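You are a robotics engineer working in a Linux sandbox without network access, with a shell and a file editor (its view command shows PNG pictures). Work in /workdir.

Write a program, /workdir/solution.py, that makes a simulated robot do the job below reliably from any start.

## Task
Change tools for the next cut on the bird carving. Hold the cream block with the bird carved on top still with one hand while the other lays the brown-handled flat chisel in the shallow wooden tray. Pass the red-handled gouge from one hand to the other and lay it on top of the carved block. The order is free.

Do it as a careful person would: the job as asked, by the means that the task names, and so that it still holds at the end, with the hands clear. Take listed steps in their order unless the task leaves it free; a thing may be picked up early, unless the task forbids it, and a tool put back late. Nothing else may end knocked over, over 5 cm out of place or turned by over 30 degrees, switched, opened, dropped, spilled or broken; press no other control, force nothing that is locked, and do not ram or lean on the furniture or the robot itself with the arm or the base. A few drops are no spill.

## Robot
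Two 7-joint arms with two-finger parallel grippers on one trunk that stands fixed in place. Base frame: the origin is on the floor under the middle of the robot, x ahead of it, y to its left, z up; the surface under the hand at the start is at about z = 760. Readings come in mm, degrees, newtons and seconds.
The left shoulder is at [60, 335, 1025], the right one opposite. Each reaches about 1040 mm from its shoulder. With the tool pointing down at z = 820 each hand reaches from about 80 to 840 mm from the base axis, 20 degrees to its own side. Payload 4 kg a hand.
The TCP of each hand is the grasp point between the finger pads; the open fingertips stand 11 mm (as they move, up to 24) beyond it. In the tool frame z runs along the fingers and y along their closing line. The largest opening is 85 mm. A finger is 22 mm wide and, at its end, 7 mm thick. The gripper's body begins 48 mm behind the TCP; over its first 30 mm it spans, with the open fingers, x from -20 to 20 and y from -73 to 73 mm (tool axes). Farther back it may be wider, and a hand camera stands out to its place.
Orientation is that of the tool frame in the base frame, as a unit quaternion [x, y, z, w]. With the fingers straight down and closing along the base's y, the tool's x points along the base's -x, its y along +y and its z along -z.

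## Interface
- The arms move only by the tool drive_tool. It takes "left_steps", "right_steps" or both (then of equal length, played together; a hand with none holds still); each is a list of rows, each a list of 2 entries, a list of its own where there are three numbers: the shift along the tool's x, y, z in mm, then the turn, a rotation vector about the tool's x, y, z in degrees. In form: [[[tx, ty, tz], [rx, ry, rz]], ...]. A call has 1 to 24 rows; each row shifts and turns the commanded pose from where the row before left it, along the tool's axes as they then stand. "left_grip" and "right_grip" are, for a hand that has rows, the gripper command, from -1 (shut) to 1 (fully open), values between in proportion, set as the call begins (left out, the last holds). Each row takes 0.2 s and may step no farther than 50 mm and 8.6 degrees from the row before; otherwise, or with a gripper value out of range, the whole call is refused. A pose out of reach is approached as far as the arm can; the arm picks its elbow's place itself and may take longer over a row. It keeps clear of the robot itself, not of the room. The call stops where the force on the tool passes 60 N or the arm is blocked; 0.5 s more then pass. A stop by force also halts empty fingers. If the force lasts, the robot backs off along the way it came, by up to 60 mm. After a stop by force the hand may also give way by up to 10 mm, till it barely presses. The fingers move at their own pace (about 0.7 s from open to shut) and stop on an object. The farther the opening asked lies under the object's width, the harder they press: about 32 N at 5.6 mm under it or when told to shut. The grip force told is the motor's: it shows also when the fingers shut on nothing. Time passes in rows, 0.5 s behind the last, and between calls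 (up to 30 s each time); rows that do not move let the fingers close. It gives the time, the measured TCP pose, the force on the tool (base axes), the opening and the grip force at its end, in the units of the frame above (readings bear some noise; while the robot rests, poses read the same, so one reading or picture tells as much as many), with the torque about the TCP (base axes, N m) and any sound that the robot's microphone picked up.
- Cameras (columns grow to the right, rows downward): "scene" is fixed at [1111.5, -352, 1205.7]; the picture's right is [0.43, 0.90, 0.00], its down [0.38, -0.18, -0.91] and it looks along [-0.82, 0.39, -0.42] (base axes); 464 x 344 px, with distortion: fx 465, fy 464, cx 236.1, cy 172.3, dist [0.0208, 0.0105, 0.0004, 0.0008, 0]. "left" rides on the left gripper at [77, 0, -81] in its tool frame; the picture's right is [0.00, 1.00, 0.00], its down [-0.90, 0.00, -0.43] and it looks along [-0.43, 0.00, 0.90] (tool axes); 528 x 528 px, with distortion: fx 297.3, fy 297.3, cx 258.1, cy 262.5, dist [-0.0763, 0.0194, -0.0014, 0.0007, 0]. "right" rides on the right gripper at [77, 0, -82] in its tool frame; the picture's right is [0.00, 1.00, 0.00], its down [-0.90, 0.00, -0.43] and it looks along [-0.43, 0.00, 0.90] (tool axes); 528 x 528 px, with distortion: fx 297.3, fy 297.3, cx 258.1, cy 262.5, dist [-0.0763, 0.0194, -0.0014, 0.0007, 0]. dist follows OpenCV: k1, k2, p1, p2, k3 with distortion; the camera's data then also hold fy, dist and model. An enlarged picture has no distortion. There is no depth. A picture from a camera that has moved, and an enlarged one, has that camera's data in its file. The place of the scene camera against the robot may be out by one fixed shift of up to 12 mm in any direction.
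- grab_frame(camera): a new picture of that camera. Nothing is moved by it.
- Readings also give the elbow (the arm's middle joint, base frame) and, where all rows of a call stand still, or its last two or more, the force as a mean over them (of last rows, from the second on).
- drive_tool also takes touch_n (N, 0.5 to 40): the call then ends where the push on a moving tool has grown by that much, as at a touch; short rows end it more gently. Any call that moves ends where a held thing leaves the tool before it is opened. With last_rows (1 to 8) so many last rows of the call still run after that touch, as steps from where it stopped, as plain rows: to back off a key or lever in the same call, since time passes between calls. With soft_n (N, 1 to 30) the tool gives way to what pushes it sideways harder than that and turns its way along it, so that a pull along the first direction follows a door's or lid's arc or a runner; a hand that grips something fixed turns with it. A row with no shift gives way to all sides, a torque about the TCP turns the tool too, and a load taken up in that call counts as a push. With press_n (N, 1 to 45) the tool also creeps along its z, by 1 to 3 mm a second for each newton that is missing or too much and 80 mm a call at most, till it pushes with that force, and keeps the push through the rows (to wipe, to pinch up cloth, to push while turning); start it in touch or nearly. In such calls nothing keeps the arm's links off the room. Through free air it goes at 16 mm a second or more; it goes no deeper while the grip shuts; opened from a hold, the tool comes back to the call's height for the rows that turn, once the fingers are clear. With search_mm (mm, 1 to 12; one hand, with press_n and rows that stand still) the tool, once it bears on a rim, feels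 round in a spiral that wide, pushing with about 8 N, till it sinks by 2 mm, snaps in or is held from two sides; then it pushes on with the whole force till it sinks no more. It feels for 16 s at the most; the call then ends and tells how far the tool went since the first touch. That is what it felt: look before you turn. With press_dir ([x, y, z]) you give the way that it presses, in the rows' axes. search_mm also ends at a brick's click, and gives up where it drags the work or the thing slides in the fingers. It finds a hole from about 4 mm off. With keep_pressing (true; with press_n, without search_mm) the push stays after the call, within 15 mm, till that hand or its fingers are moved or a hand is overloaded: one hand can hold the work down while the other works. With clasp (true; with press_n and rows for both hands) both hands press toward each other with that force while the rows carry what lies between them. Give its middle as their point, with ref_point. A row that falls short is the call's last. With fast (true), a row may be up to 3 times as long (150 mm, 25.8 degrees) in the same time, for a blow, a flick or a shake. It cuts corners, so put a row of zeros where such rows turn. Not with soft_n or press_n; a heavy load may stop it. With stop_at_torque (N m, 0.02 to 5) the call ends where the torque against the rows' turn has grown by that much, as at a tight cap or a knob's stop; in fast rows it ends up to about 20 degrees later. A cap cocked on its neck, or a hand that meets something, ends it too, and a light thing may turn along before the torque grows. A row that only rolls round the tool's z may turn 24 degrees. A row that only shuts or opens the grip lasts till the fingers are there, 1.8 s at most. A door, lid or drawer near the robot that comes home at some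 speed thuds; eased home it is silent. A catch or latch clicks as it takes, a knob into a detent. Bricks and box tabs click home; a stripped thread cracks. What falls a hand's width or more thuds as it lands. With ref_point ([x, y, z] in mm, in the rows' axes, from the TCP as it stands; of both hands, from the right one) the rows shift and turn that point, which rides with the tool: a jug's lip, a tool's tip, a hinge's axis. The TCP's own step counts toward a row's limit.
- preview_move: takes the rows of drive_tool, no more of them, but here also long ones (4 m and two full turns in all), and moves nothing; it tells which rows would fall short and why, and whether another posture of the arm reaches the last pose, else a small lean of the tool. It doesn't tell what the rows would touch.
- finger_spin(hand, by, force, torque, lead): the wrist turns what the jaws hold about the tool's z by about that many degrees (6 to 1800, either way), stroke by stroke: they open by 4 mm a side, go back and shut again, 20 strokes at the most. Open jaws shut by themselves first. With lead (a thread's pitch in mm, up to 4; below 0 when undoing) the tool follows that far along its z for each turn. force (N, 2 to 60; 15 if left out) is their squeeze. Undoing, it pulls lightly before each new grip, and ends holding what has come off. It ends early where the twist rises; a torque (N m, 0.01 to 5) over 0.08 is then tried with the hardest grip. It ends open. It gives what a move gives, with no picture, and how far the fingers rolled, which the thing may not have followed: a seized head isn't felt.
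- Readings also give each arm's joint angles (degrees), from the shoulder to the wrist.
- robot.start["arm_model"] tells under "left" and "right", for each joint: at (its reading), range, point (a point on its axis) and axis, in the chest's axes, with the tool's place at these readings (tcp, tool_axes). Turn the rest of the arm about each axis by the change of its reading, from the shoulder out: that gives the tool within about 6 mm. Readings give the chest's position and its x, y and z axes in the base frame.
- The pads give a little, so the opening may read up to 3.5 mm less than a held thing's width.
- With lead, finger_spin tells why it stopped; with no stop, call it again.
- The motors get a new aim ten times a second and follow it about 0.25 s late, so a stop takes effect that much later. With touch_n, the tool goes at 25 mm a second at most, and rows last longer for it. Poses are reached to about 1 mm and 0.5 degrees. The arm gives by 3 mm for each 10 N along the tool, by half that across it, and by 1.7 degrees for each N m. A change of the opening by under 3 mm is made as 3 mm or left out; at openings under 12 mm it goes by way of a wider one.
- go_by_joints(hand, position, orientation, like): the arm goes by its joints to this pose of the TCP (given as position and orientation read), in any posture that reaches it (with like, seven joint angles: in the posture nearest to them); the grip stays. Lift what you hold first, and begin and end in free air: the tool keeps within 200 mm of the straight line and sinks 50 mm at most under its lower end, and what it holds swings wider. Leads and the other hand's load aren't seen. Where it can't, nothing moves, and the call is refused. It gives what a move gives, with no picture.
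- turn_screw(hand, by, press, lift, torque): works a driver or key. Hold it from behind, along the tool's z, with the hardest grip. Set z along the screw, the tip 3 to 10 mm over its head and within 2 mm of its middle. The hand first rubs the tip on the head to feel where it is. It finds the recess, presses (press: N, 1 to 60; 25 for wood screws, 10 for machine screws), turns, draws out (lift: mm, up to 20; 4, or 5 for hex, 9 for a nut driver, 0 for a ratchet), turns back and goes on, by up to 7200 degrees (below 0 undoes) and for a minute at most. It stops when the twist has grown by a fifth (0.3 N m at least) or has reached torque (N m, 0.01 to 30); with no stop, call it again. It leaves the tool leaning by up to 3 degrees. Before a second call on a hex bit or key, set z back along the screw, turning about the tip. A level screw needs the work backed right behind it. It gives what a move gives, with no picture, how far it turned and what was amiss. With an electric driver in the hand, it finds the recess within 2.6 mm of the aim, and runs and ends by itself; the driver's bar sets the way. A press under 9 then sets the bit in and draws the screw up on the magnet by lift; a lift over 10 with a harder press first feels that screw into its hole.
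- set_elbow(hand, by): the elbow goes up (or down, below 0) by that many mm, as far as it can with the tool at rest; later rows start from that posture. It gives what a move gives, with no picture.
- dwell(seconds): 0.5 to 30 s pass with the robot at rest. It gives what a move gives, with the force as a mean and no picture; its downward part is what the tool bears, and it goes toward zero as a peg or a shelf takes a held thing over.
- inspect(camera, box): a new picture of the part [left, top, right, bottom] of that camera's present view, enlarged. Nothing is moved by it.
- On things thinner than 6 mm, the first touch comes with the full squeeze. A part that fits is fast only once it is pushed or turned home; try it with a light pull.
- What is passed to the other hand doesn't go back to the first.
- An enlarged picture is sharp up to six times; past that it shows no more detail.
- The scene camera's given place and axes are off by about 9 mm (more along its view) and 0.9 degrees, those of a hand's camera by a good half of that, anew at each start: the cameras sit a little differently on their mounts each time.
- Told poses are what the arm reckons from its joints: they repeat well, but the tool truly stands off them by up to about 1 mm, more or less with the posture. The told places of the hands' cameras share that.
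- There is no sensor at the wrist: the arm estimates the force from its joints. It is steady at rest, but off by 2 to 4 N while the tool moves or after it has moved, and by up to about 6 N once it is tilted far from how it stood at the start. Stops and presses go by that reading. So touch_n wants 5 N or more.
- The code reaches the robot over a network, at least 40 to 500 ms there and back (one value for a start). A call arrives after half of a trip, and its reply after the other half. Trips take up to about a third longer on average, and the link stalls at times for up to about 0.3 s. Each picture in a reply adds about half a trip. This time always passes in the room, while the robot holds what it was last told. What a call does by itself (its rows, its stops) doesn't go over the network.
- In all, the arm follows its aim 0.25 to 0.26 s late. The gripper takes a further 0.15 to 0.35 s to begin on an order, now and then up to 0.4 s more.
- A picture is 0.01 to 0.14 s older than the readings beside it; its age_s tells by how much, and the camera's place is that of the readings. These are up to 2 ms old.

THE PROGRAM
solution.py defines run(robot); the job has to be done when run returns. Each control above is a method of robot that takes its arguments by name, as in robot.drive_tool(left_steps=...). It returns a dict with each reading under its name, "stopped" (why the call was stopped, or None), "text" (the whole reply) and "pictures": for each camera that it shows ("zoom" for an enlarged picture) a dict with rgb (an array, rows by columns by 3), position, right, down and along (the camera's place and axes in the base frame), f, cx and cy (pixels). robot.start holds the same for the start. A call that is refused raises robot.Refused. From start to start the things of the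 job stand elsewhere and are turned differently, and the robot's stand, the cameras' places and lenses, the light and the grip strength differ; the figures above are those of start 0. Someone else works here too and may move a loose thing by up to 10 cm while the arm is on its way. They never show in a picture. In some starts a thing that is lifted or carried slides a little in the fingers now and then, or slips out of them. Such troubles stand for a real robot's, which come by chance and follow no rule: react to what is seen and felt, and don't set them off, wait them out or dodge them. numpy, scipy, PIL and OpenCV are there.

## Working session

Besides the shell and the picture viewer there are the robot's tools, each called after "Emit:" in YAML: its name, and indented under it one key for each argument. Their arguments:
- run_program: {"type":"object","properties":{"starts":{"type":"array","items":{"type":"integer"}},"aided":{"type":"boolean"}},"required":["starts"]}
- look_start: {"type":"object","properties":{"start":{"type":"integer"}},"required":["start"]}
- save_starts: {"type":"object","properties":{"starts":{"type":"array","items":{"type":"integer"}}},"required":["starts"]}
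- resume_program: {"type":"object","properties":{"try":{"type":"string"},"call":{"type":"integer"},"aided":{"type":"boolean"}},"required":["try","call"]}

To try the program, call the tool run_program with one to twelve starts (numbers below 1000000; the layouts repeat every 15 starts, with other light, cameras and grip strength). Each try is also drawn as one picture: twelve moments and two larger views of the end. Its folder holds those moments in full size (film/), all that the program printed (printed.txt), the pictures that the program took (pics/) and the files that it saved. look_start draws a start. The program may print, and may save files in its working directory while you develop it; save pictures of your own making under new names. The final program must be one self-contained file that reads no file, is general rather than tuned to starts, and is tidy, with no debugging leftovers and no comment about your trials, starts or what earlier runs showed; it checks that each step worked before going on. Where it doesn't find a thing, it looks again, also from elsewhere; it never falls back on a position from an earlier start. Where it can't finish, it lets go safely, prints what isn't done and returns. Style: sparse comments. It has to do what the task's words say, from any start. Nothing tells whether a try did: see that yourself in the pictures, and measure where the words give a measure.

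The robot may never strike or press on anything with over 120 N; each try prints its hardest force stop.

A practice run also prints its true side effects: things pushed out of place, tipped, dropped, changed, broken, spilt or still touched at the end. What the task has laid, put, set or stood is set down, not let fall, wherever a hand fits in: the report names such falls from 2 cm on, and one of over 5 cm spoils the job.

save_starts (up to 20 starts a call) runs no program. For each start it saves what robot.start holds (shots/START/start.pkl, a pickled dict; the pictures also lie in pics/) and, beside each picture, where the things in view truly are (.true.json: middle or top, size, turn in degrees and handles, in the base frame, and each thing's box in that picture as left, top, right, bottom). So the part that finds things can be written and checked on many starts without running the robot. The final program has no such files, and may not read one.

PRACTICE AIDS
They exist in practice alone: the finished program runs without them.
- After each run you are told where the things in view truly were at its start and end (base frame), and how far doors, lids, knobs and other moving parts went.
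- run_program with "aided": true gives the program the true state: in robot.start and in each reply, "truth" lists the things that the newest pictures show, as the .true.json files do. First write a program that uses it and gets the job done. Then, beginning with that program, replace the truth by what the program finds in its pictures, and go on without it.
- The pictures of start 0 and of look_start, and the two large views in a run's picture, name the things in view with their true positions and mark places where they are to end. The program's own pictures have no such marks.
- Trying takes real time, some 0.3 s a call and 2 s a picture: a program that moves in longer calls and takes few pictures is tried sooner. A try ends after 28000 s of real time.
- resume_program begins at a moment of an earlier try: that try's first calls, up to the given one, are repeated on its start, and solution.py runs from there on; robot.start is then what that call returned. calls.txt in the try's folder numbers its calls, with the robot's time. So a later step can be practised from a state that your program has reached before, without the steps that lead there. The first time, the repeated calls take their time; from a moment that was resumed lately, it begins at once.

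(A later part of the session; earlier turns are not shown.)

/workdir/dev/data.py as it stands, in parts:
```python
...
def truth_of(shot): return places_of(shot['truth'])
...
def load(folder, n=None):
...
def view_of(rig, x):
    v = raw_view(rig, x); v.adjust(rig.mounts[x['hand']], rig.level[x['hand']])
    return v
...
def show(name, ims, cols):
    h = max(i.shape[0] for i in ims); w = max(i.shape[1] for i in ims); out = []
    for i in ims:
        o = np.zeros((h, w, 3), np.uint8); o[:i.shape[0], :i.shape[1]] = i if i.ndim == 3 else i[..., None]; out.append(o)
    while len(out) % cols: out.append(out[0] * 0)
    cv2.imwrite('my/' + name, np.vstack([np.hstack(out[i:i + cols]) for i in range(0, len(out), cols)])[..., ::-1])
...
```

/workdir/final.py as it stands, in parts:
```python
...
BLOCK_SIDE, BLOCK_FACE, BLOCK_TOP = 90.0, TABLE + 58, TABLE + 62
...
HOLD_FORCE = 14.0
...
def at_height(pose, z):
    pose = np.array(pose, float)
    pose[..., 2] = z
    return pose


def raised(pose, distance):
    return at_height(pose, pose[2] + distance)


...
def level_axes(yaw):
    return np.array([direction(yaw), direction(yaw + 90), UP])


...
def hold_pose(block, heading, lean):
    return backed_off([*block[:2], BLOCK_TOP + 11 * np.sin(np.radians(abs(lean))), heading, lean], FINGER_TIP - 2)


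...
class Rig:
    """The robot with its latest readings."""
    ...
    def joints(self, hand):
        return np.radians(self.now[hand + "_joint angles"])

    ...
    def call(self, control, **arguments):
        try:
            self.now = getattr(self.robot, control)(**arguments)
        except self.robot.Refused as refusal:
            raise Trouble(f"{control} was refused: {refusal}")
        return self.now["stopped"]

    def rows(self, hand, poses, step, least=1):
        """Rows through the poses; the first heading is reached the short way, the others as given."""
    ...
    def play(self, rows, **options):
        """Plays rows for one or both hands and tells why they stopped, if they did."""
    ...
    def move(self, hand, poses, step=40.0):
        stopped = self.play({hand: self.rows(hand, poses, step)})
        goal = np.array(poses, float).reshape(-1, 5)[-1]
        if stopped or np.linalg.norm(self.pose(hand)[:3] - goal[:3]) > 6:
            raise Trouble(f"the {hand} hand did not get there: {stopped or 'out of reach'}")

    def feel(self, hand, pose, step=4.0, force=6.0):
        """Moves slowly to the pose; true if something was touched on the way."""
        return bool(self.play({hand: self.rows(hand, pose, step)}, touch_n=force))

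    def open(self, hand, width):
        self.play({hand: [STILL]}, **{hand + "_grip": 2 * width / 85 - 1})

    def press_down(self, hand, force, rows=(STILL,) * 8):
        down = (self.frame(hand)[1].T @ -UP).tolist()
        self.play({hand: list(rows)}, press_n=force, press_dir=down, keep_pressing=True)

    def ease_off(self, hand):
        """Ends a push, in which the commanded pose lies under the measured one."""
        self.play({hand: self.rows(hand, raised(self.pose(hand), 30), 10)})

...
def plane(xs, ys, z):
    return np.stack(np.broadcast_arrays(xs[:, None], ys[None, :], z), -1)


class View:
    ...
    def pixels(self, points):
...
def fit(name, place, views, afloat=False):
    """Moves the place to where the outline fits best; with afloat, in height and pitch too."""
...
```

Emit:
resume_program:
  try: "007_start24"
  call: 35

```text
start 24: the program ran to its end; ended at 118 s after 10 calls; force stops 0; side effects: block is still touched; chisel is still touched; picture: runs/008_start24/film.png
truly, at the start (base frame, mm): carved bird block middle [768.0, -53.0, 791.0], turned -121.0 degrees; flat chisel middle [609.0, 71.0, 771.0], turned -25.0 degrees; tool tray top [407.0, -305.0, 765.0], turned 103.0 degrees; narrow gouge middle [360.0, 236.0, 771.0], turned 52.0 degrees; wide gouge middle [451.0, -295.0, 776.0], turned 105.0 degrees; tool tray middle [407.0, -305.0, 771.0], turned 103.0 degrees; sanding block middle [615.0, 385.0, 775.0], turned -10.0 degrees; wood chip middle [680.0, 26.0, 761.0], turned -91.0 degrees; rubber carving mat middle [630.0, -285.0, 761.0], turned -87.0 degrees; control key middle [815.0, 362.0, 776.0], slid to -0.0 (shut 0.0, open 3.0); function key middle [827.0, 342.0, 776.0], slid to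 -0.0 (shut 0.0, open 3.0); alt key middle [840.0, 322.0, 776.0], slid to -0.0 (shut 0.0, open 3.0); shift key middle [836.0, 364.0, 778.0], slid to -0.0 (shut 0.0, open 3.0)
truly, at the end (base frame, mm): carved bird block middle [768.0, -53.0, 791.0], turned -120.0 degrees; flat chisel middle [390.0, -310.0, 817.0], turned -77.0 degrees; tool tray top [407.0, -305.0, 765.0], turned 103.0 degrees; narrow gouge middle [360.0, 236.0, 771.0], turned 52.0 degrees; wood chip middle [742.0, -64.0, 819.0], turned 170.0 degrees; tool tray middle [407.0, -305.0, 771.0], turned 103.0 degrees; wide gouge middle [451.0, -295.0, 776.0], turned 105.0 degrees; wood chip middle [669.0, 9.0, 760.0], turned -90.0 degrees; wood chip middle [680.0, 26.0, 761.0], turned -91.0 degrees; wood chip middle [697.0, 43.0, 761.0], turned -90.0 degrees; wood chip middle [698.0, 52.0, 761.0], turned -90.0 degrees; wood chip middle [701.0, 61.0, 761.0], turned -90.0 degrees; wood chip middle [705.0, 72.0, 761.0], turned -90.0 degrees; wood chip middle [690.0, 70.0, 761.0], turned -90.0 degrees; wood chip middle [852.0, 55.0, 761.0], turned -90.0 degrees; wood chip middle [865.0, 60.0, 761.0], turned -90.0 degrees
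truly, parts that move: control key slides from 0 (shut) to 3 (open) mm: -0 at the start, -0 to -0 on the way, -0 at the end; function key slides from 0 (shut) to 3 (open) mm: -0 at the start, -0 to -0 on the way, -0 at the end; alt key slides from 0 (shut) to 3 (open) mm: -0 at the start, -0 to -0 on the way, -0 at the end; shift key slides from 0 (shut) to 3 (open) mm: -0 at the start, -0 to -0 on the way, -0 at the end; amplifier power switch turns from -22 (shut) to 22 (open) degrees: -22 at the start, -22 to -22 on the way, -22 at the end; volume knob turns from 0 (shut) to 270 (open) degrees: 0 at the start, 0 to 0 on the way, 0 at the end; space bar slides from 0 (shut) to 3 (open) mm: -0 at the start, -0 to -0 on the way, -0 at the end; letter c key slides from 0 (shut) to 3 (open) mm: -0 at the start, -0 to -0 on the way, -0 at the end
right [757.6 -62.7 846.1  40.  -38. ] [-15.1  73.3 -72.4  76.7  84.6  41.8 -24.9] [[ 591.4   78.3  935.   515.    24. ]
 [ 591.4   78.3  787.5  515.    24. ]
 [ 591.4   78.3  832.   515.    24. ]
 [ 488.5 -105.8  832.   489.    24. ]
 [ 385.6 -289.9  832.   463.    24. ]
 [ 385.6 -289.9  792.5  463.    24. ]
 [ 385.6 -289.9  935.   463.    24. ]] 0.37319859188202187 [116.8 116.8 115.  120.4 111.2 109.1 114.4 113.2 115.4 118.4 126.9 133.8 129.4 124.3 120.1 113.4 116.9 105.2  63.7]
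-1 [590.6  79.8 787.6 154.9  24.1] gap 118 R [759.4 -64.7 843.   39.8 -38.6] [-4.0, -6.0, 15.2] [-14.6  71.  -67.5  77.3  81.5  37.1 -24.8] L [-1.2, -0.7, 1.5] 42.9 
0 [590.9  77.8 832.2 154.8  23.9] gap 121 R [758.6 -64.4 842.9  39.9 -38.9] [-2.0, -2.1, 11.2] [-14.7  70.9 -67.3  77.6  81.8  36.8 -25.5] L [-1.4, -0.4, -0.1] 43.1 
2 [568.5  37.2 832.  149.2  24.2] gap 111 R [757.9 -61.9 842.3  40.3 -38.6] [-1.0, -2.1, 13.1] [-14.5  71.1 -67.6  77.2  81.2  37.1 -24.5] L [-1.5, -1.0, 0.1] 42.9 
4 [545.1  -4.  831.8 143.4  24.2] gap 114 R [757.9 -61.9 842.3  40.3 -38.6] [-1.1, -2.2, 13.2] [-14.5  71.1 -67.6  77.2  81.2  37.1 -24.5] L [-0.2, -1.1, 0.7] 42.9 
6 [522.9 -44.4 832.3 137.8  24.2] gap 112 R [757.9 -61.9 842.3  40.3 -38.6] [-0.6, -1.9, 12.9] [-14.5  71.1 -67.6  77.2  81.2  37.1 -24.5] L [-0.3, -0.6, -0.6] 42.9 
8 [499.7 -86.2 832.9 132.   24.1] gap 113 R [757.9 -61.9 842.3  40.3 -38.6] [-1.1, -2.3, 13.2] [-14.5  71.1 -67.6  77.2  81.2  37.1 -24.5] L [-1.0, -0.6, 0.1] 42.9 
10 [ 477.2 -126.   832.4  126.1   24. ] gap 120 R [757.9 -61.9 842.3  40.3 -38.6] [-0.9, -2.2, 13.1] [-14.5  71.1 -67.6  77.2  81.2  37.1 -24.5] L [-0.3, -0.2, 0.8] 42.9 
12 [ 453.7 -167.2  833.   120.2   24.4] gap 132 R [757.9 -61.9 842.2  40.3 -38.6] [-0.8, -2.1, 13.0] [-14.5  71.1 -67.6  77.2  81.2  37.1 -24.5] L [-0.1, 0.6, 0.0] 42.9 
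14 [ 430.5 -209.2  833.3  114.4   24.3] gap 127 R [757.9 -61.9 842.2  40.3 -38.6] [-0.6, -2.0, 13.0] [-14.5  71.1 -67.6  77.2  81.2  37.1 -24.4] L [0.4, 0.3, 0.2] 42.9 
16 [ 407.8 -249.5  833.4  109.    24.2] gap 122 R [757.9 -61.9 842.2  40.3 -38.6] [-0.8, -2.2, 13.1] [-14.5  71.1 -67.6  77.2  81.2  37.1 -24.4] L [-0.6, -0.1, 0.0] 42.9 
18 [ 384.8 -290.1  833.7  103.    24.1] gap 112 R [757.9 -61.9 842.2  40.3 -38.6] [-1.0, -2.2, 13.2] [-14.5  71.1 -67.6  77.2  81.2  37.1 -24.5] L [0.3, -1.1, 0.0] 42.9
```

```bash
cd /workdir && sed -n 18,30p runs/007_start24/calls.txt && cat final.py > solution.py && cat >> solution.py <<'EOF'


def run(robot):
    np.set_printoptions(precision=1, suppress=True, linewidth=200)
    rig = Rig(robot)
    def tell(k):
        print(k, 'R', rig.pose('right'), rig.now['right_wrist_force'], rig.now['right_torque'], np.degrees(rig.joints('right')), rig.now['right_width'], (rig.now['stopped'] or '')[:60])
    pose = hold_pose(np.array([768, -53, 818, 59, 0.]), 40, -38)
    for width, press in ((40, True), (0, True), (40, False)):
        print('width', width, press)
        rig.open('right', width); rig.move('right', raised(pose, 25)); tell('free')
        rig.feel('right', raised(pose, -14)); tell('touch')
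        if press: rig.press_down('right', HOLD_FORCE)
        else: rig.play({'right': rig.rows('right', raised(rig.pose('right'), -2), 1)})
        tell('press')
        rig.call('dwell', seconds=3); tell('dwell')
        for k in range(2):
            rig.move('left', rig.pose('left') + [0, -100, 0, 0, 0]); tell('left in')
            rig.move('left', rig.pose('left') + [0, 100, 0, 0, 0]); tell('left out')
        rig.ease_off('right'); tell('eased')
        print([(t['centre'], t['yaw']) for t in robot.grab_frame(camera='right')['truth'] if t['name'] == 'carved bird block'])
EOF
```

```text
18 33.2 s drive_tool
19 33.7 s grab_frame
20 34.5 s grab_frame
21 66.7 s drive_tool
22 76.2 s go_by_joints
23 76.7 s grab_frame
24 78.6 s drive_tool
25 79.1 s grab_frame
26 82.1 s drive_tool
27 84.7 s drive_tool
28 86.5 s drive_tool
29 91.8 s go_by_joints
30 92.3 s grab_frame
```

Emit:
resume_program:
  try: "007_start24"
  call: 25
  aided: true

```text
start 24: the program ran to its end; ended at 148 s after 33 calls; force stops 0; side effects: none; picture: runs/009_start24/film.png
truly, at the start (base frame, mm): carved bird block middle [768.0, -53.0, 791.0], turned -121.0 degrees; flat chisel middle [609.0, 71.0, 771.0], turned -25.0 degrees; tool tray top [407.0, -305.0, 765.0], turned 103.0 degrees; narrow gouge middle [360.0, 236.0, 771.0], turned 52.0 degrees; wide gouge middle [451.0, -295.0, 776.0], turned 105.0 degrees; tool tray middle [407.0, -305.0, 771.0], turned 103.0 degrees; sanding block middle [615.0, 385.0, 775.0], turned -10.0 degrees; wood chip middle [680.0, 26.0, 761.0], turned -91.0 degrees; rubber carving mat middle [630.0, -285.0, 761.0], turned -87.0 degrees; control key middle [815.0, 362.0, 776.0], slid to -0.0 (shut 0.0, open 3.0); function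 key middle [827.0, 342.0, 776.0], slid to -0.0 (shut 0.0, open 3.0); alt key middle [840.0, 322.0, 776.0], slid to -0.0 (shut 0.0, open 3.0); shift key middle [836.0, 364.0, 778.0], slid to -0.0 (shut 0.0, open 3.0)
truly, at the end (base frame, mm): carved bird block middle [767.0, -54.0, 791.0], turned -122.0 degrees; flat chisel middle [609.0, 71.0, 771.0], turned -25.0 degrees; tool tray top [407.0, -305.0, 765.0], turned 103.0 degrees; narrow gouge middle [360.0, 236.0, 771.0], turned 52.0 degrees; wood chip middle [669.0, 9.0, 760.0], turned -90.0 degrees; wood chip middle [680.0, 26.0, 761.0], turned -91.0 degrees; wood chip middle [697.0, 43.0, 761.0], turned -90.0 degrees; wood chip middle [698.0, 52.0, 761.0], turned -90.0 degrees; wood chip middle [701.0, 61.0, 761.0], turned -90.0 degrees; wood chip middle [690.0, 70.0, 761.0], turned -90.0 degrees; wood chip middle [852.0, 55.0, 761.0], turned -90.0 degrees; wood chip middle [865.0, 60.0, 761.0], turned -90.0 degrees; pencil middle [836.0, -221.0, 764.0], turned -87.0 degrees; wood chip middle [875.0, 68.0, 761.0], turned -90.0 degrees; wood chip middle [884.0, 65.0, 761.0], turned -90.0 degrees; pencil middle [865.0, -220.0, 764.0], turned -92.0 degrees
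truly, parts that move: control key slides from 0 (shut) to 3 (open) mm: -0 at the start, -0 to -0 on the way, -0 at the end; function key slides from 0 (shut) to 3 (open) mm: -0 at the start, -0 to -0 on the way, -0 at the end; alt key slides from 0 (shut) to 3 (open) mm: -0 at the start, -0 to -0 on the way, -0 at the end; shift key slides from 0 (shut) to 3 (open) mm: -0 at the start, -0 to -0 on the way, -0 at the end; amplifier power switch turns from -22 (shut) to 22 (open) degrees: -22 at the start, -22 to -22 on the way, -22 at the end; volume knob turns from 0 (shut) to 270 (open) degrees: 0 at the start, 0 to 0 on the way, 0 at the end; space bar slides from 0 (shut) to 3 (open) mm: -0 at the start, -0 to -0 on the way, -0 at the end; letter c key slides from 0 (shut) to 3 (open) mm: -0 at the start, -0 to -0 on the way, -0 at the end
71.3  39.7 -37.8] [0.1, -0.7, 0.7] [-0.11, -0.06, -0.04] [-14.2  68.6 -68.9  75.7  76.9  40.3 -22.1] 0.0 
touch R [757.2 -61.9 847.3  39.8 -38. ] [-0.9, -1.7, 0.1] [0.12, -0.18, -0.02] [-13.9  70.1 -67.2  77.   80.5  38.1 -24.8] 0.0 stopped in row 9 (right hand): the force on the tool changed
press R [758.1 -61.3 847.2  39.7 -38.7] [-2.5, -3.0, 13.4] [0.06, -0.04, 0.01] [-14.   70.  -66.6  77.5  81.2  36.8 -25.8] 0.0 
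dwell R [758.1 -61.3 847.2  39.6 -38.7] [-2.4, -3.0, 13.2] [0.04, -0.04, 0.0] [-14.   69.9 -66.6  77.5  81.2  36.8 -25.8] 0.0 
left in R [758.1 -61.3 847.2  39.7 -38.7] [-3.1, -3.3, 14.4] [0.01, -0.02, 0.0] [-14.   69.9 -66.5  77.5  81.3  36.8 -25.9] 0.0 
left out R [758.1 -61.3 847.2  39.7 -38.7] [-3.1, -3.2, 14.5] [0.04, -0.03, 0.02] [-14.   69.9 -66.5  77.5  81.3  36.7 -25.9] 0.0 
left in R [758.1 -61.3 847.2  39.7 -38.7] [-3.0, -3.3, 14.4] [0.05, -0.02, 0.02] [-14.   69.9 -66.5  77.5  81.3  36.7 -25.9] 0.0 
left out R [758.2 -61.3 847.2  39.7 -38.7] [-2.8, -3.2, 14.3] [0.05, -0.03, 0.01] [-14.   69.9 -66.5  77.5  81.3  36.7 -25.9] 0.0 
eased R [757.7 -61.5 864.8  40.3 -38.1] [-1.2, -0.6, 1.3] [-0.13, -0.18, -0.27] [-14.4  69.2 -68.5  75.9  76.9  39.2 -21.6] 0.0 
[([768.0, -54.0, 791.0], -121.0)]
width 40 False
free R [757.8 -62.1 870.8  39.8 -38. ] [0.2, -3.0, -0.8] [0.18, -0.18, 0.12] [-14.1  68.3 -68.3  76.   76.9  39.6 -22.4] 40.0 
touch R [758.4 -62.2 843.9  39.7 -38. ] [-0.3, -3.1, 2.5] [0.0, -0.05, 0.19] [-13.9  70.3 -66.7  76.8  79.9  37.4 -24.5] 40.0 stopped in row 10 (right hand): the force on the tool change
press R [758.5 -62.1 843.8  39.8 -38.1] [-0.6, -3.2, 4.1] [0.02, -0.05, 0.21] [-13.9  70.3 -66.6  76.9  80.   37.2 -24.6] 40.0 
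dwell R [758.5 -62.  843.8  39.8 -38.1] [-0.4, -3.0, 4.1] [0.01, -0.05, 0.19] [-13.9  70.3 -66.6  76.9  80.   37.2 -24.6] 40.0 
left in R [758.5 -62.  843.8  39.7 -38.1] [-0.5, -3.1, 4.3] [0.04, -0.04, 0.21] [-13.9  70.3 -66.6  76.9  80.   37.2 -24.6] 40.0 
left out R [758.5 -62.  843.8  39.7 -38.1] [-0.7, -3.6, 4.7] [0.02, -0.03, 0.21] [-13.9  70.3 -66.6  76.9  80.   37.2 -24.6] 40.0 
left in R [758.4 -62.  843.8  39.8 -38.1] [-0.4, -2.7, 4.3] [0.04, -0.04, 0.2] [-13.9  70.3 -66.6  76.9  80.   37.2 -24.6] 40.0 
left out R [758.4 -62.  843.8  39.8 -38.1] [-0.5, -3.2, 4.8] [0.03, -0.04, 0.21] [-13.9  70.3 -66.6  76.9  79.9  37.2 -24.6] 40.0 
eased R [757.7 -61.8 871.9  39.7 -38. ] [0.1, -2.2, 0.2] [0.0, -0.13, -0.03] [-14.1  68.2 -68.2  75.9  76.7  39.7 -22.2] 40.0 
[([767.0, -54.0, 791.0], -122.0)]
```

```bash
cd /workdir && head -14 runs/009_start24/printed.txt | cut -c1-170; grep -h 'feel.*width 4[0-9]\|feel.*width 39\|keep_hold' runs/007_*/log.txt runs/006_*/log.txt | grep -v 'False' | cut -c1-130
```

```text
width 40 True
free R [757.6 -61.1 869.9  40.  -37.9] [-1.0, -2.2, 1.7] [0.07, -0.04, 0.04] [-14.4  69.4 -70.   75.7  77.9  40.9 -22. ] 40.5 
touch R [757.9 -60.8 843.9  40.2 -38.5] [0.3, -2.4, 0.8] [0.02, -0.02, 0.17] [-14.3  70.9 -67.7  77.1  81.1  37.4 -24.6] 40.0 stopped in row 10 (right hand): the force on
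press R [758.2 -61.6 843.5  40.3 -38.8] [-2.6, -4.1, 13.4] [0.09, 0.01, 0.22] [-14.5  70.9 -67.4  77.3  81.3  36.8 -24.7] 40.7 
dwell R [758.2 -61.6 843.5  40.3 -38.8] [-2.6, -4.2, 13.4] [0.12, 0.01, 0.26] [-14.5  70.9 -67.4  77.3  81.3  36.8 -24.8] 40.7 
left in R [758.2 -61.6 843.5  40.3 -38.8] [-2.5, -4.0, 13.3] [0.12, 0.0, 0.23] [-14.5  70.9 -67.3  77.4  81.3  36.8 -24.8] 40.7 
left out R [758.3 -61.6 843.5  40.3 -38.8] [-2.5, -4.2, 13.6] [0.09, -0.01, 0.21] [-14.5  70.9 -67.3  77.3  81.3  36.8 -24.7] 40.7 
left in R [758.3 -61.5 843.5  40.3 -38.8] [-1.9, -3.4, 13.0] [0.1, 0.0, 0.24] [-14.4  70.9 -67.3  77.4  81.3  36.8 -24.8] 40.7 
left out R [758.3 -61.5 843.5  40.3 -38.8] [-2.3, -4.1, 13.6] [0.1, 0.01, 0.22] [-14.5  70.9 -67.3  77.3  81.3  36.8 -24.7] 40.7 
eased R [758.4 -61.9 863.5  40.3 -38.3] [-0.7, -3.6, 0.7] [0.24, -0.22, -0.03] [-14.5  69.3 -68.6  76.3  78.1  39.  -22.3] 40.5 
[([768.0, -54.0, 791.0], -121.0)]
width 0 True
free R [757.6 -62.  871.3  39.7 -37.8] [0.1, -0.7, 0.7] [-0.11, -0.06, -0.04] [-14.2  68.6 -68.9  75.7  76.9  40.3 -22.1] 0.0 
touch R [757.2 -61.9 847.3  39.8 -38. ] [-0.9, -1.7, 0.1] [0.12, -0.18, -0.02] [-13.9  70.1 -67.2  77.   80.5  38.1 -24.8] 0.0 stopped in row 9 (right hand): the force on
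feel right touched True at [ 656.1 -131.8  845.3   59.7  -11.8] aim [ 656.7 -131.4  831.8   60.   -12. ] width 40.0 (0.0s)
keep_holding 14.5 N (0.0s)
keep_holding 14.6 N (0.0s)
feel right touched True at [808.7 -98.1 844.2  59.9 -37.7] aim [809.  -97.8 832.1  60.  -38. ] width 40.8 (0.0s)
keep_holding 13.8 N (0.0s)
keep_holding 13.8 N (0.0s)
feel right touched True at [ 711.3 -155.6  845.3   80.   -25.1] aim [ 710.9 -155.1  832.6   80.   -25. ] width 40.5 (0.0s)
keep_holding 13.4 N (0.0s)
keep_holding 13.3 N (0.0s)
feel left touched True at [ 623.   165.9  844.  -100.1  -38. ] aim [623.3 166.8 832.1 260.  -38. ] width 40.3 (0.0s)
keep_holding 15.7 N (0.0s)
keep_holding 15.7 N (0.0s)
feel right touched True at [ 732.2 -169.5  844.7   59.7  -38. ] aim [ 731.9 -169.7  832.1   60.   -38. ] width 40.1 (0.0s)
keep_holding 11.6 N (0.0s)
keep_holding 11.3 N (0.0s)
feel right touched True at [757.3 -63.3 845.1  40.  -37.9] aim [757.3 -63.3 832.1  40.  -38. ] width 40.5 (0.0s)
keep_holding 11.9 N (0.0s)
feel left touched True at [761.9 -44.3 844.5 -60.  -38.3] aim [761.5 -43.9 832.1 300.  -38. ] width 40.5 (0.0s)
keep_holding 11.1 N (0.0s)
feel left touched True at [762.1 -44.1 844.5 -60.  -37.9] aim [761.2 -44.2 832.1 300.  -38. ] width 40.5 (0.0s)
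keep_holding 10.8 N (0.0s)
keep_holding 11.6 N (0.0s)
feel right touched True at [ 729.1 -245.9  846.6   20.   -37.9] aim [ 729.3 -246.1  832.1   20.   -38. ] width 40.0 (0.0s)
keep_holding 12.9 N (0.0s)
feel right touched True at [ 729.7 -245.6  846.    20.1  -38.3] aim [ 729.4 -245.6  832.1   20.   -38. ] width 40.0 (0.0s)
keep_holding 13.3 N (0.0s)
keep_holding 13.5 N (0.0s)
feel right touched True at [ 587.3 -193.6  845.5   19.7  -11.8] aim [ 587.7 -194.1  831.8   20.   -12. ] width 40.2 (0.0s)
keep_holding 13.8 N (0.0s)
keep_holding 14.1 N (0.0s)
feel right touched True at [ 652.9 -149.   846.    59.8  -11.8] aim [ 652.2 -148.4  831.8   60.   -12. ] width 40.0 (0.0s)
keep_holding 13.8 N (0.0s)
keep_holding 13.7 N (0.0s)
feel right touched True at [ 750.8 -186.5  845.6   60.1  -25. ] aim [ 749.4 -186.   832.6   60.   -25. ] width 39.7 (0.0s)
keep_holding 15.0 N (0.0s)
keep_holding 15.1 N (0.0s)
```

```bash
cd /workdir && for f in runs/007_*/log.txt runs/006_*/log.txt; do echo $f $(grep -h plan_chisel $f | cut -c12-70 | tail -1) $(grep -c 'held thing' $f); done; cat final.py > solution.py && cat >> solution.py <<'EOF'


def run(robot):
    np.set_printoptions(precision=1, suppress=True, linewidth=200)
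    rig = Rig(robot)
    def where():
        t = [t for t in robot.grab_frame(camera='right')['truth'] if t['name'] == 'carved bird block'][0]
        return np.array(t['centre'] + [t['yaw'], 0.])
    block = where()
    for lean, heading in ((-38, 40), (-25, 60), (-12, 60), (-25, 20)):
        for width in (0, 12, 40, 66):
            pose = hold_pose(block, heading, lean)
            rig.open('right', width); rig.move('right', raised(pose, 25))
            rig.feel('right', raised(pose, -16)); a = rig.pose('right')
            rig.press_down('right', HOLD_FORCE); rig.call('dwell', seconds=1)
            text = f"{lean} {heading} w{width}: dz {a[2] - pose[2]:.1f} moved {(rig.pose('right') - a)[:3]} F {rig.now['right_wrist_force']} T {rig.now['right_torque'][0]} {rig.now['right_torque'][1]} w {rig.width('right')}"
            rig.ease_off('right'); held = 'held' in (rig.now['stopped'] or '')
            rig.move('right', raised(pose, 30))
            after = where(); print(text, 'HELD' if held else '-', (after - block)[[0, 1, 3]]); block = after
EOF
```

```text
runs/007_start16/log.txt holder right hold [ 655.7 -132. 845.8 60. -12. ] 1.0 1
runs/007_start17/log.txt holder right hold [807.6 -98.2 846.1 60. -38. ] 0.85 gri 0
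runs/007_start19/log.txt holder right hold [ 710.9 -155.6 846.6 80. -25. ] 0.9 1
runs/007_start20/log.txt holder left hold [622.3 166.8 846.1 260. -38. ] 0.88 grip 2
runs/007_start22/log.txt holder right hold [ 731.7 -170.8 846.1 60. -38. ] 0.8 0
runs/007_start24/log.txt holder left hold [761.4 -44.9 846.1 300. -38. ] 0.88 grip 1
runs/007_start28/log.txt holder right hold [ 728.8 -246.1 846.1 20. -38. ] 0.8 0
runs/007_start29/log.txt holder right hold [ 586.7 -194. 845.8 20. -12. ] 1.0 0
runs/006_start15/log.txt holder right hold [ 652.2 -149.4 845.8 60. -12. ] 1.0 2
runs/006_start26/log.txt holder right hold [ 748.4 -186. 846.6 60. -25. ] 0.9 0
```

Emit:
resume_program:
  try: "007_start24"
  call: 25
  aided: true

```text
start 24: the program ran to its end; ended at 314 s after 129 calls; force stops 0; side effects: none; picture: runs/010_start24/film.png
truly, at the start (base frame, mm): carved bird block middle [768.0, -53.0, 791.0], turned -121.0 degrees; flat chisel middle [609.0, 71.0, 771.0], turned -25.0 degrees; tool tray top [407.0, -305.0, 765.0], turned 103.0 degrees; narrow gouge middle [360.0, 236.0, 771.0], turned 52.0 degrees; wide gouge middle [451.0, -295.0, 776.0], turned 105.0 degrees; tool tray middle [407.0, -305.0, 771.0], turned 103.0 degrees; sanding block middle [615.0, 385.0, 775.0], turned -10.0 degrees; wood chip middle [680.0, 26.0, 761.0], turned -91.0 degrees; rubber carving mat middle [630.0, -285.0, 761.0], turned -87.0 degrees; control key middle [815.0, 362.0, 776.0], slid to -0.0 (shut 0.0, open 3.0); function key middle [827.0, 342.0, 776.0], slid to -0.0 (shut 0.0, open 3.0); alt key middle [840.0, 322.0, 776.0], slid to -0.0 (shut 0.0, open 3.0); shift key middle [836.0, 364.0, 778.0], slid to -0.0 (shut 0.0, open 3.0)
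truly, at the end (base frame, mm): carved bird block middle [767.0, -53.0, 791.0], turned -122.0 degrees; flat chisel middle [609.0, 71.0, 771.0], turned -25.0 degrees; tool tray top [407.0, -305.0, 765.0], turned 103.0 degrees; narrow gouge middle [360.0, 236.0, 771.0], turned 52.0 degrees; wood chip middle [834.0, -19.0, 760.0], turned -90.0 degrees; wood chip middle [672.0, -46.0, 760.0], turned -90.0 degrees; wood chip middle [668.0, -18.0, 761.0], turned -90.0 degrees; wood chip middle [697.0, 43.0, 761.0], turned -90.0 degrees; wood chip middle [698.0, 52.0, 761.0], turned -90.0 degrees; wood chip middle [701.0, 61.0, 761.0], turned -90.0 degrees; wood chip middle [690.0, 70.0, 761.0], turned -90.0 degrees; wood chip middle [852.0, 55.0, 761.0], turned -90.0 degrees; wood chip middle [865.0, 60.0, 761.0], turned -90.0 degrees; wood chip middle [875.0, 68.0, 761.0], turned -90.0 degrees; wood chip middle [884.0, 65.0, 761.0], turned -90.0 degrees; pencil middle [836.0, -221.0, 764.0], turned -87.0 degrees
truly, parts that move: control key slides from 0 (shut) to 3 (open) mm: -0 at the start, -0 to -0 on the way, -0 at the end; function key slides from 0 (shut) to 3 (open) mm: -0 at the start, -0 to -0 on the way, -0 at the end; alt key slides from 0 (shut) to 3 (open) mm: -0 at the start, -0 to -0 on the way, -0 at the end; shift key slides from 0 (shut) to 3 (open) mm: -0 at the start, -0 to -0 on the way, -0 at the end
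-38 40 w0: dz 1.2 moved [ 1.1  0.6 -0.2] F [-4.4, -4.6, 13.8] T 0.07 -0.03 w 0.0 - [1. 0. 0.]
-38 40 w12: dz 1.6 moved [ 0.1  0.  -0.3] F [-2.6, -1.9, 13.7] T -0.07 0.0 w 12.1 - [0. 0. 0.]
-38 40 w40: dz -2.0 moved [-0.2 -0.2 -0.5] F [-6.1, -3.4, 14.5] T 0.08 -0.35 w 40.7 - [-1. -1. -1.]
-38 40 w66: dz -5.8 moved [ 2.5 -1.4 -2.2] F [0.0, -3.0, 14.4] T -0.38 -0.39 w 68.0 - [0. 0. 0.]
-25 60 w0: dz 1.5 moved [ 0.   0.2 -0.1] F [-4.0, -3.5, 14.6] T -0.09 0.05 w 0.0 - [0. 0. 0.]
-25 60 w12: dz 1.7 moved [ 0.3  0.2 -0.1] F [-1.4, -1.9, 13.7] T 0.01 0.05 w 12.3 - [0. 0. 0.]
-25 60 w40: dz -0.9 moved [-0.1  0.6 -0.8] F [-2.8, -3.0, 14.3] T 0.04 0.29 w 41.1 - [0. 0. 0.]
-25 60 w66: dz -10.3 moved [ 0.2  0.  -0.5] F [-2.0, -2.1, 13.4] T -0.14 0.25 w 67.5 HELD [0. 0. 0.]
-12 60 w0: dz 1.8 moved [ 0.1  0.3 -0.1] F [-3.0, -1.8, 13.6] T -0.16 0.26 w 0.0 - [0. 0. 0.]
-12 60 w12: dz 1.8 moved [ 0.3  0.  -0.1] F [-1.1, -2.1, 14.5] T -0.13 0.52 w 12.3 - [0. 0. 0.]
-12 60 w40: dz -0.9 moved [ 0.2  0.1 -0.6] F [-2.5, -0.5, 13.8] T -0.11 0.31 w 41.1 - [0. 0. 0.]
-12 60 w66: dz -10.7 moved [ 0.2  0.5 -0.9] F [-1.6, -4.9, 13.7] T 0.2 0.31 w 68.0 HELD [-1.  0.  0.]
-25 20 w0: dz 1.6 moved [ 0.9  0.9 -0.1] F [-3.5, -4.4, 14.1] T 0.13 0.19 w 0.0 - [1. 1. 0.]
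-25 20 w12: dz 1.9 moved [ 0.3  0.6 -0.2] F [-4.9, -3.5, 14.4] T 0.14 -0.1 w 12.1 - [0. 0. 0.]
-25 20 w40: dz -2.2 moved [ 0.5  0.3 -0.4] F [-4.6, -1.4, 13.7] T -0.28 0.03 w 40.7 - [0. 0. 0.]
-25 20 w66: dz -6.0 moved [ 3.4 -1.6 -1.9] F [1.1, -3.8, 14.8] T -0.22 0.0 w 64.0 - [-1.  0.  0.]
```

```bash
cd /workdir && cat > dev/t24.py <<'EOF'
exec(open('/workdir/dev/data.py').read())
ims = []
for r, i in (('runs/007_start16', 12), ('runs/007_start29', 12), ('runs/006_start15', 12)):
    rig, shots = load(r); v = view_of(rig, shots[i]); t = at_height(truth_of(shots[i])['block'], BLOCK_TOP)
    t[:2] = fit('block', at_height(t, BLOCK_FACE), [v])[:2]
    g = t[:3] + plane(np.arange(-55, 55, .25), np.arange(-55, 55, .25), 0.0) @ level_axes(t[3])
    im = cv2.remap(v.picture['rgb'], v.pixels(g), None, cv2.INTER_CUBIC)
    im = np.uint8(np.clip((np.float32(im) - np.median(im[100:340, 100:340])) * 1.8 + 150, 0, 255))
    for d, c in ((33, (0, 255, 0)), (45, (255, 0, 255))):
        cv2.rectangle(im, (220 - 4 * d, 220 - 4 * d), (220 + 4 * d, 220 + 4 * d), c, 1)
    ims.append(im)
show('a.png', ims, 3)
EOF
python dev/t24.py; python - <<'EOF'
import json
for t in json.load(open('/workdir/shots/0/pics/000_right.true.json'))['things']:
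    if 'block' in t['name'] or 'gouge' in t['name']: print(t)
EOF
```

```text
{'name': 'carved bird block', 'centre': [655.0, -143.0, 791.0], 'size': [90.0, 90.0, 62.0], 'yaw': -179.0, 'tilt': 0, 'foot_top_z': [760.0, 822.0], 'box': [311, 283, 389, 359]}
{'name': 'narrow gouge', 'centre': [450.0, 86.0, 771.0], 'size': [150.0, 21.0, 21.0], 'yaw': -88.0, 'tilt': 0, 'foot_top_z': [760.0, 781.0], 'box': [482, 162, 536, 182]}
{'name': 'wide gouge', 'centre': [486.0, -255.0, 776.0], 'size': [150.0, 21.0, 21.0], 'yaw': 11.0, 'tilt': 0, 'foot_top_z': [765.0, 786.0], 'box': [248, 137, 284, 258]}
{'name': 'sanding block', 'centre': [665.0, 385.0, 775.0], 'size': [110.0, 62.0, 30.0], 'yaw': -10.0, 'tilt': 0, 'foot_top_z': [760.0, 790.0]}
```

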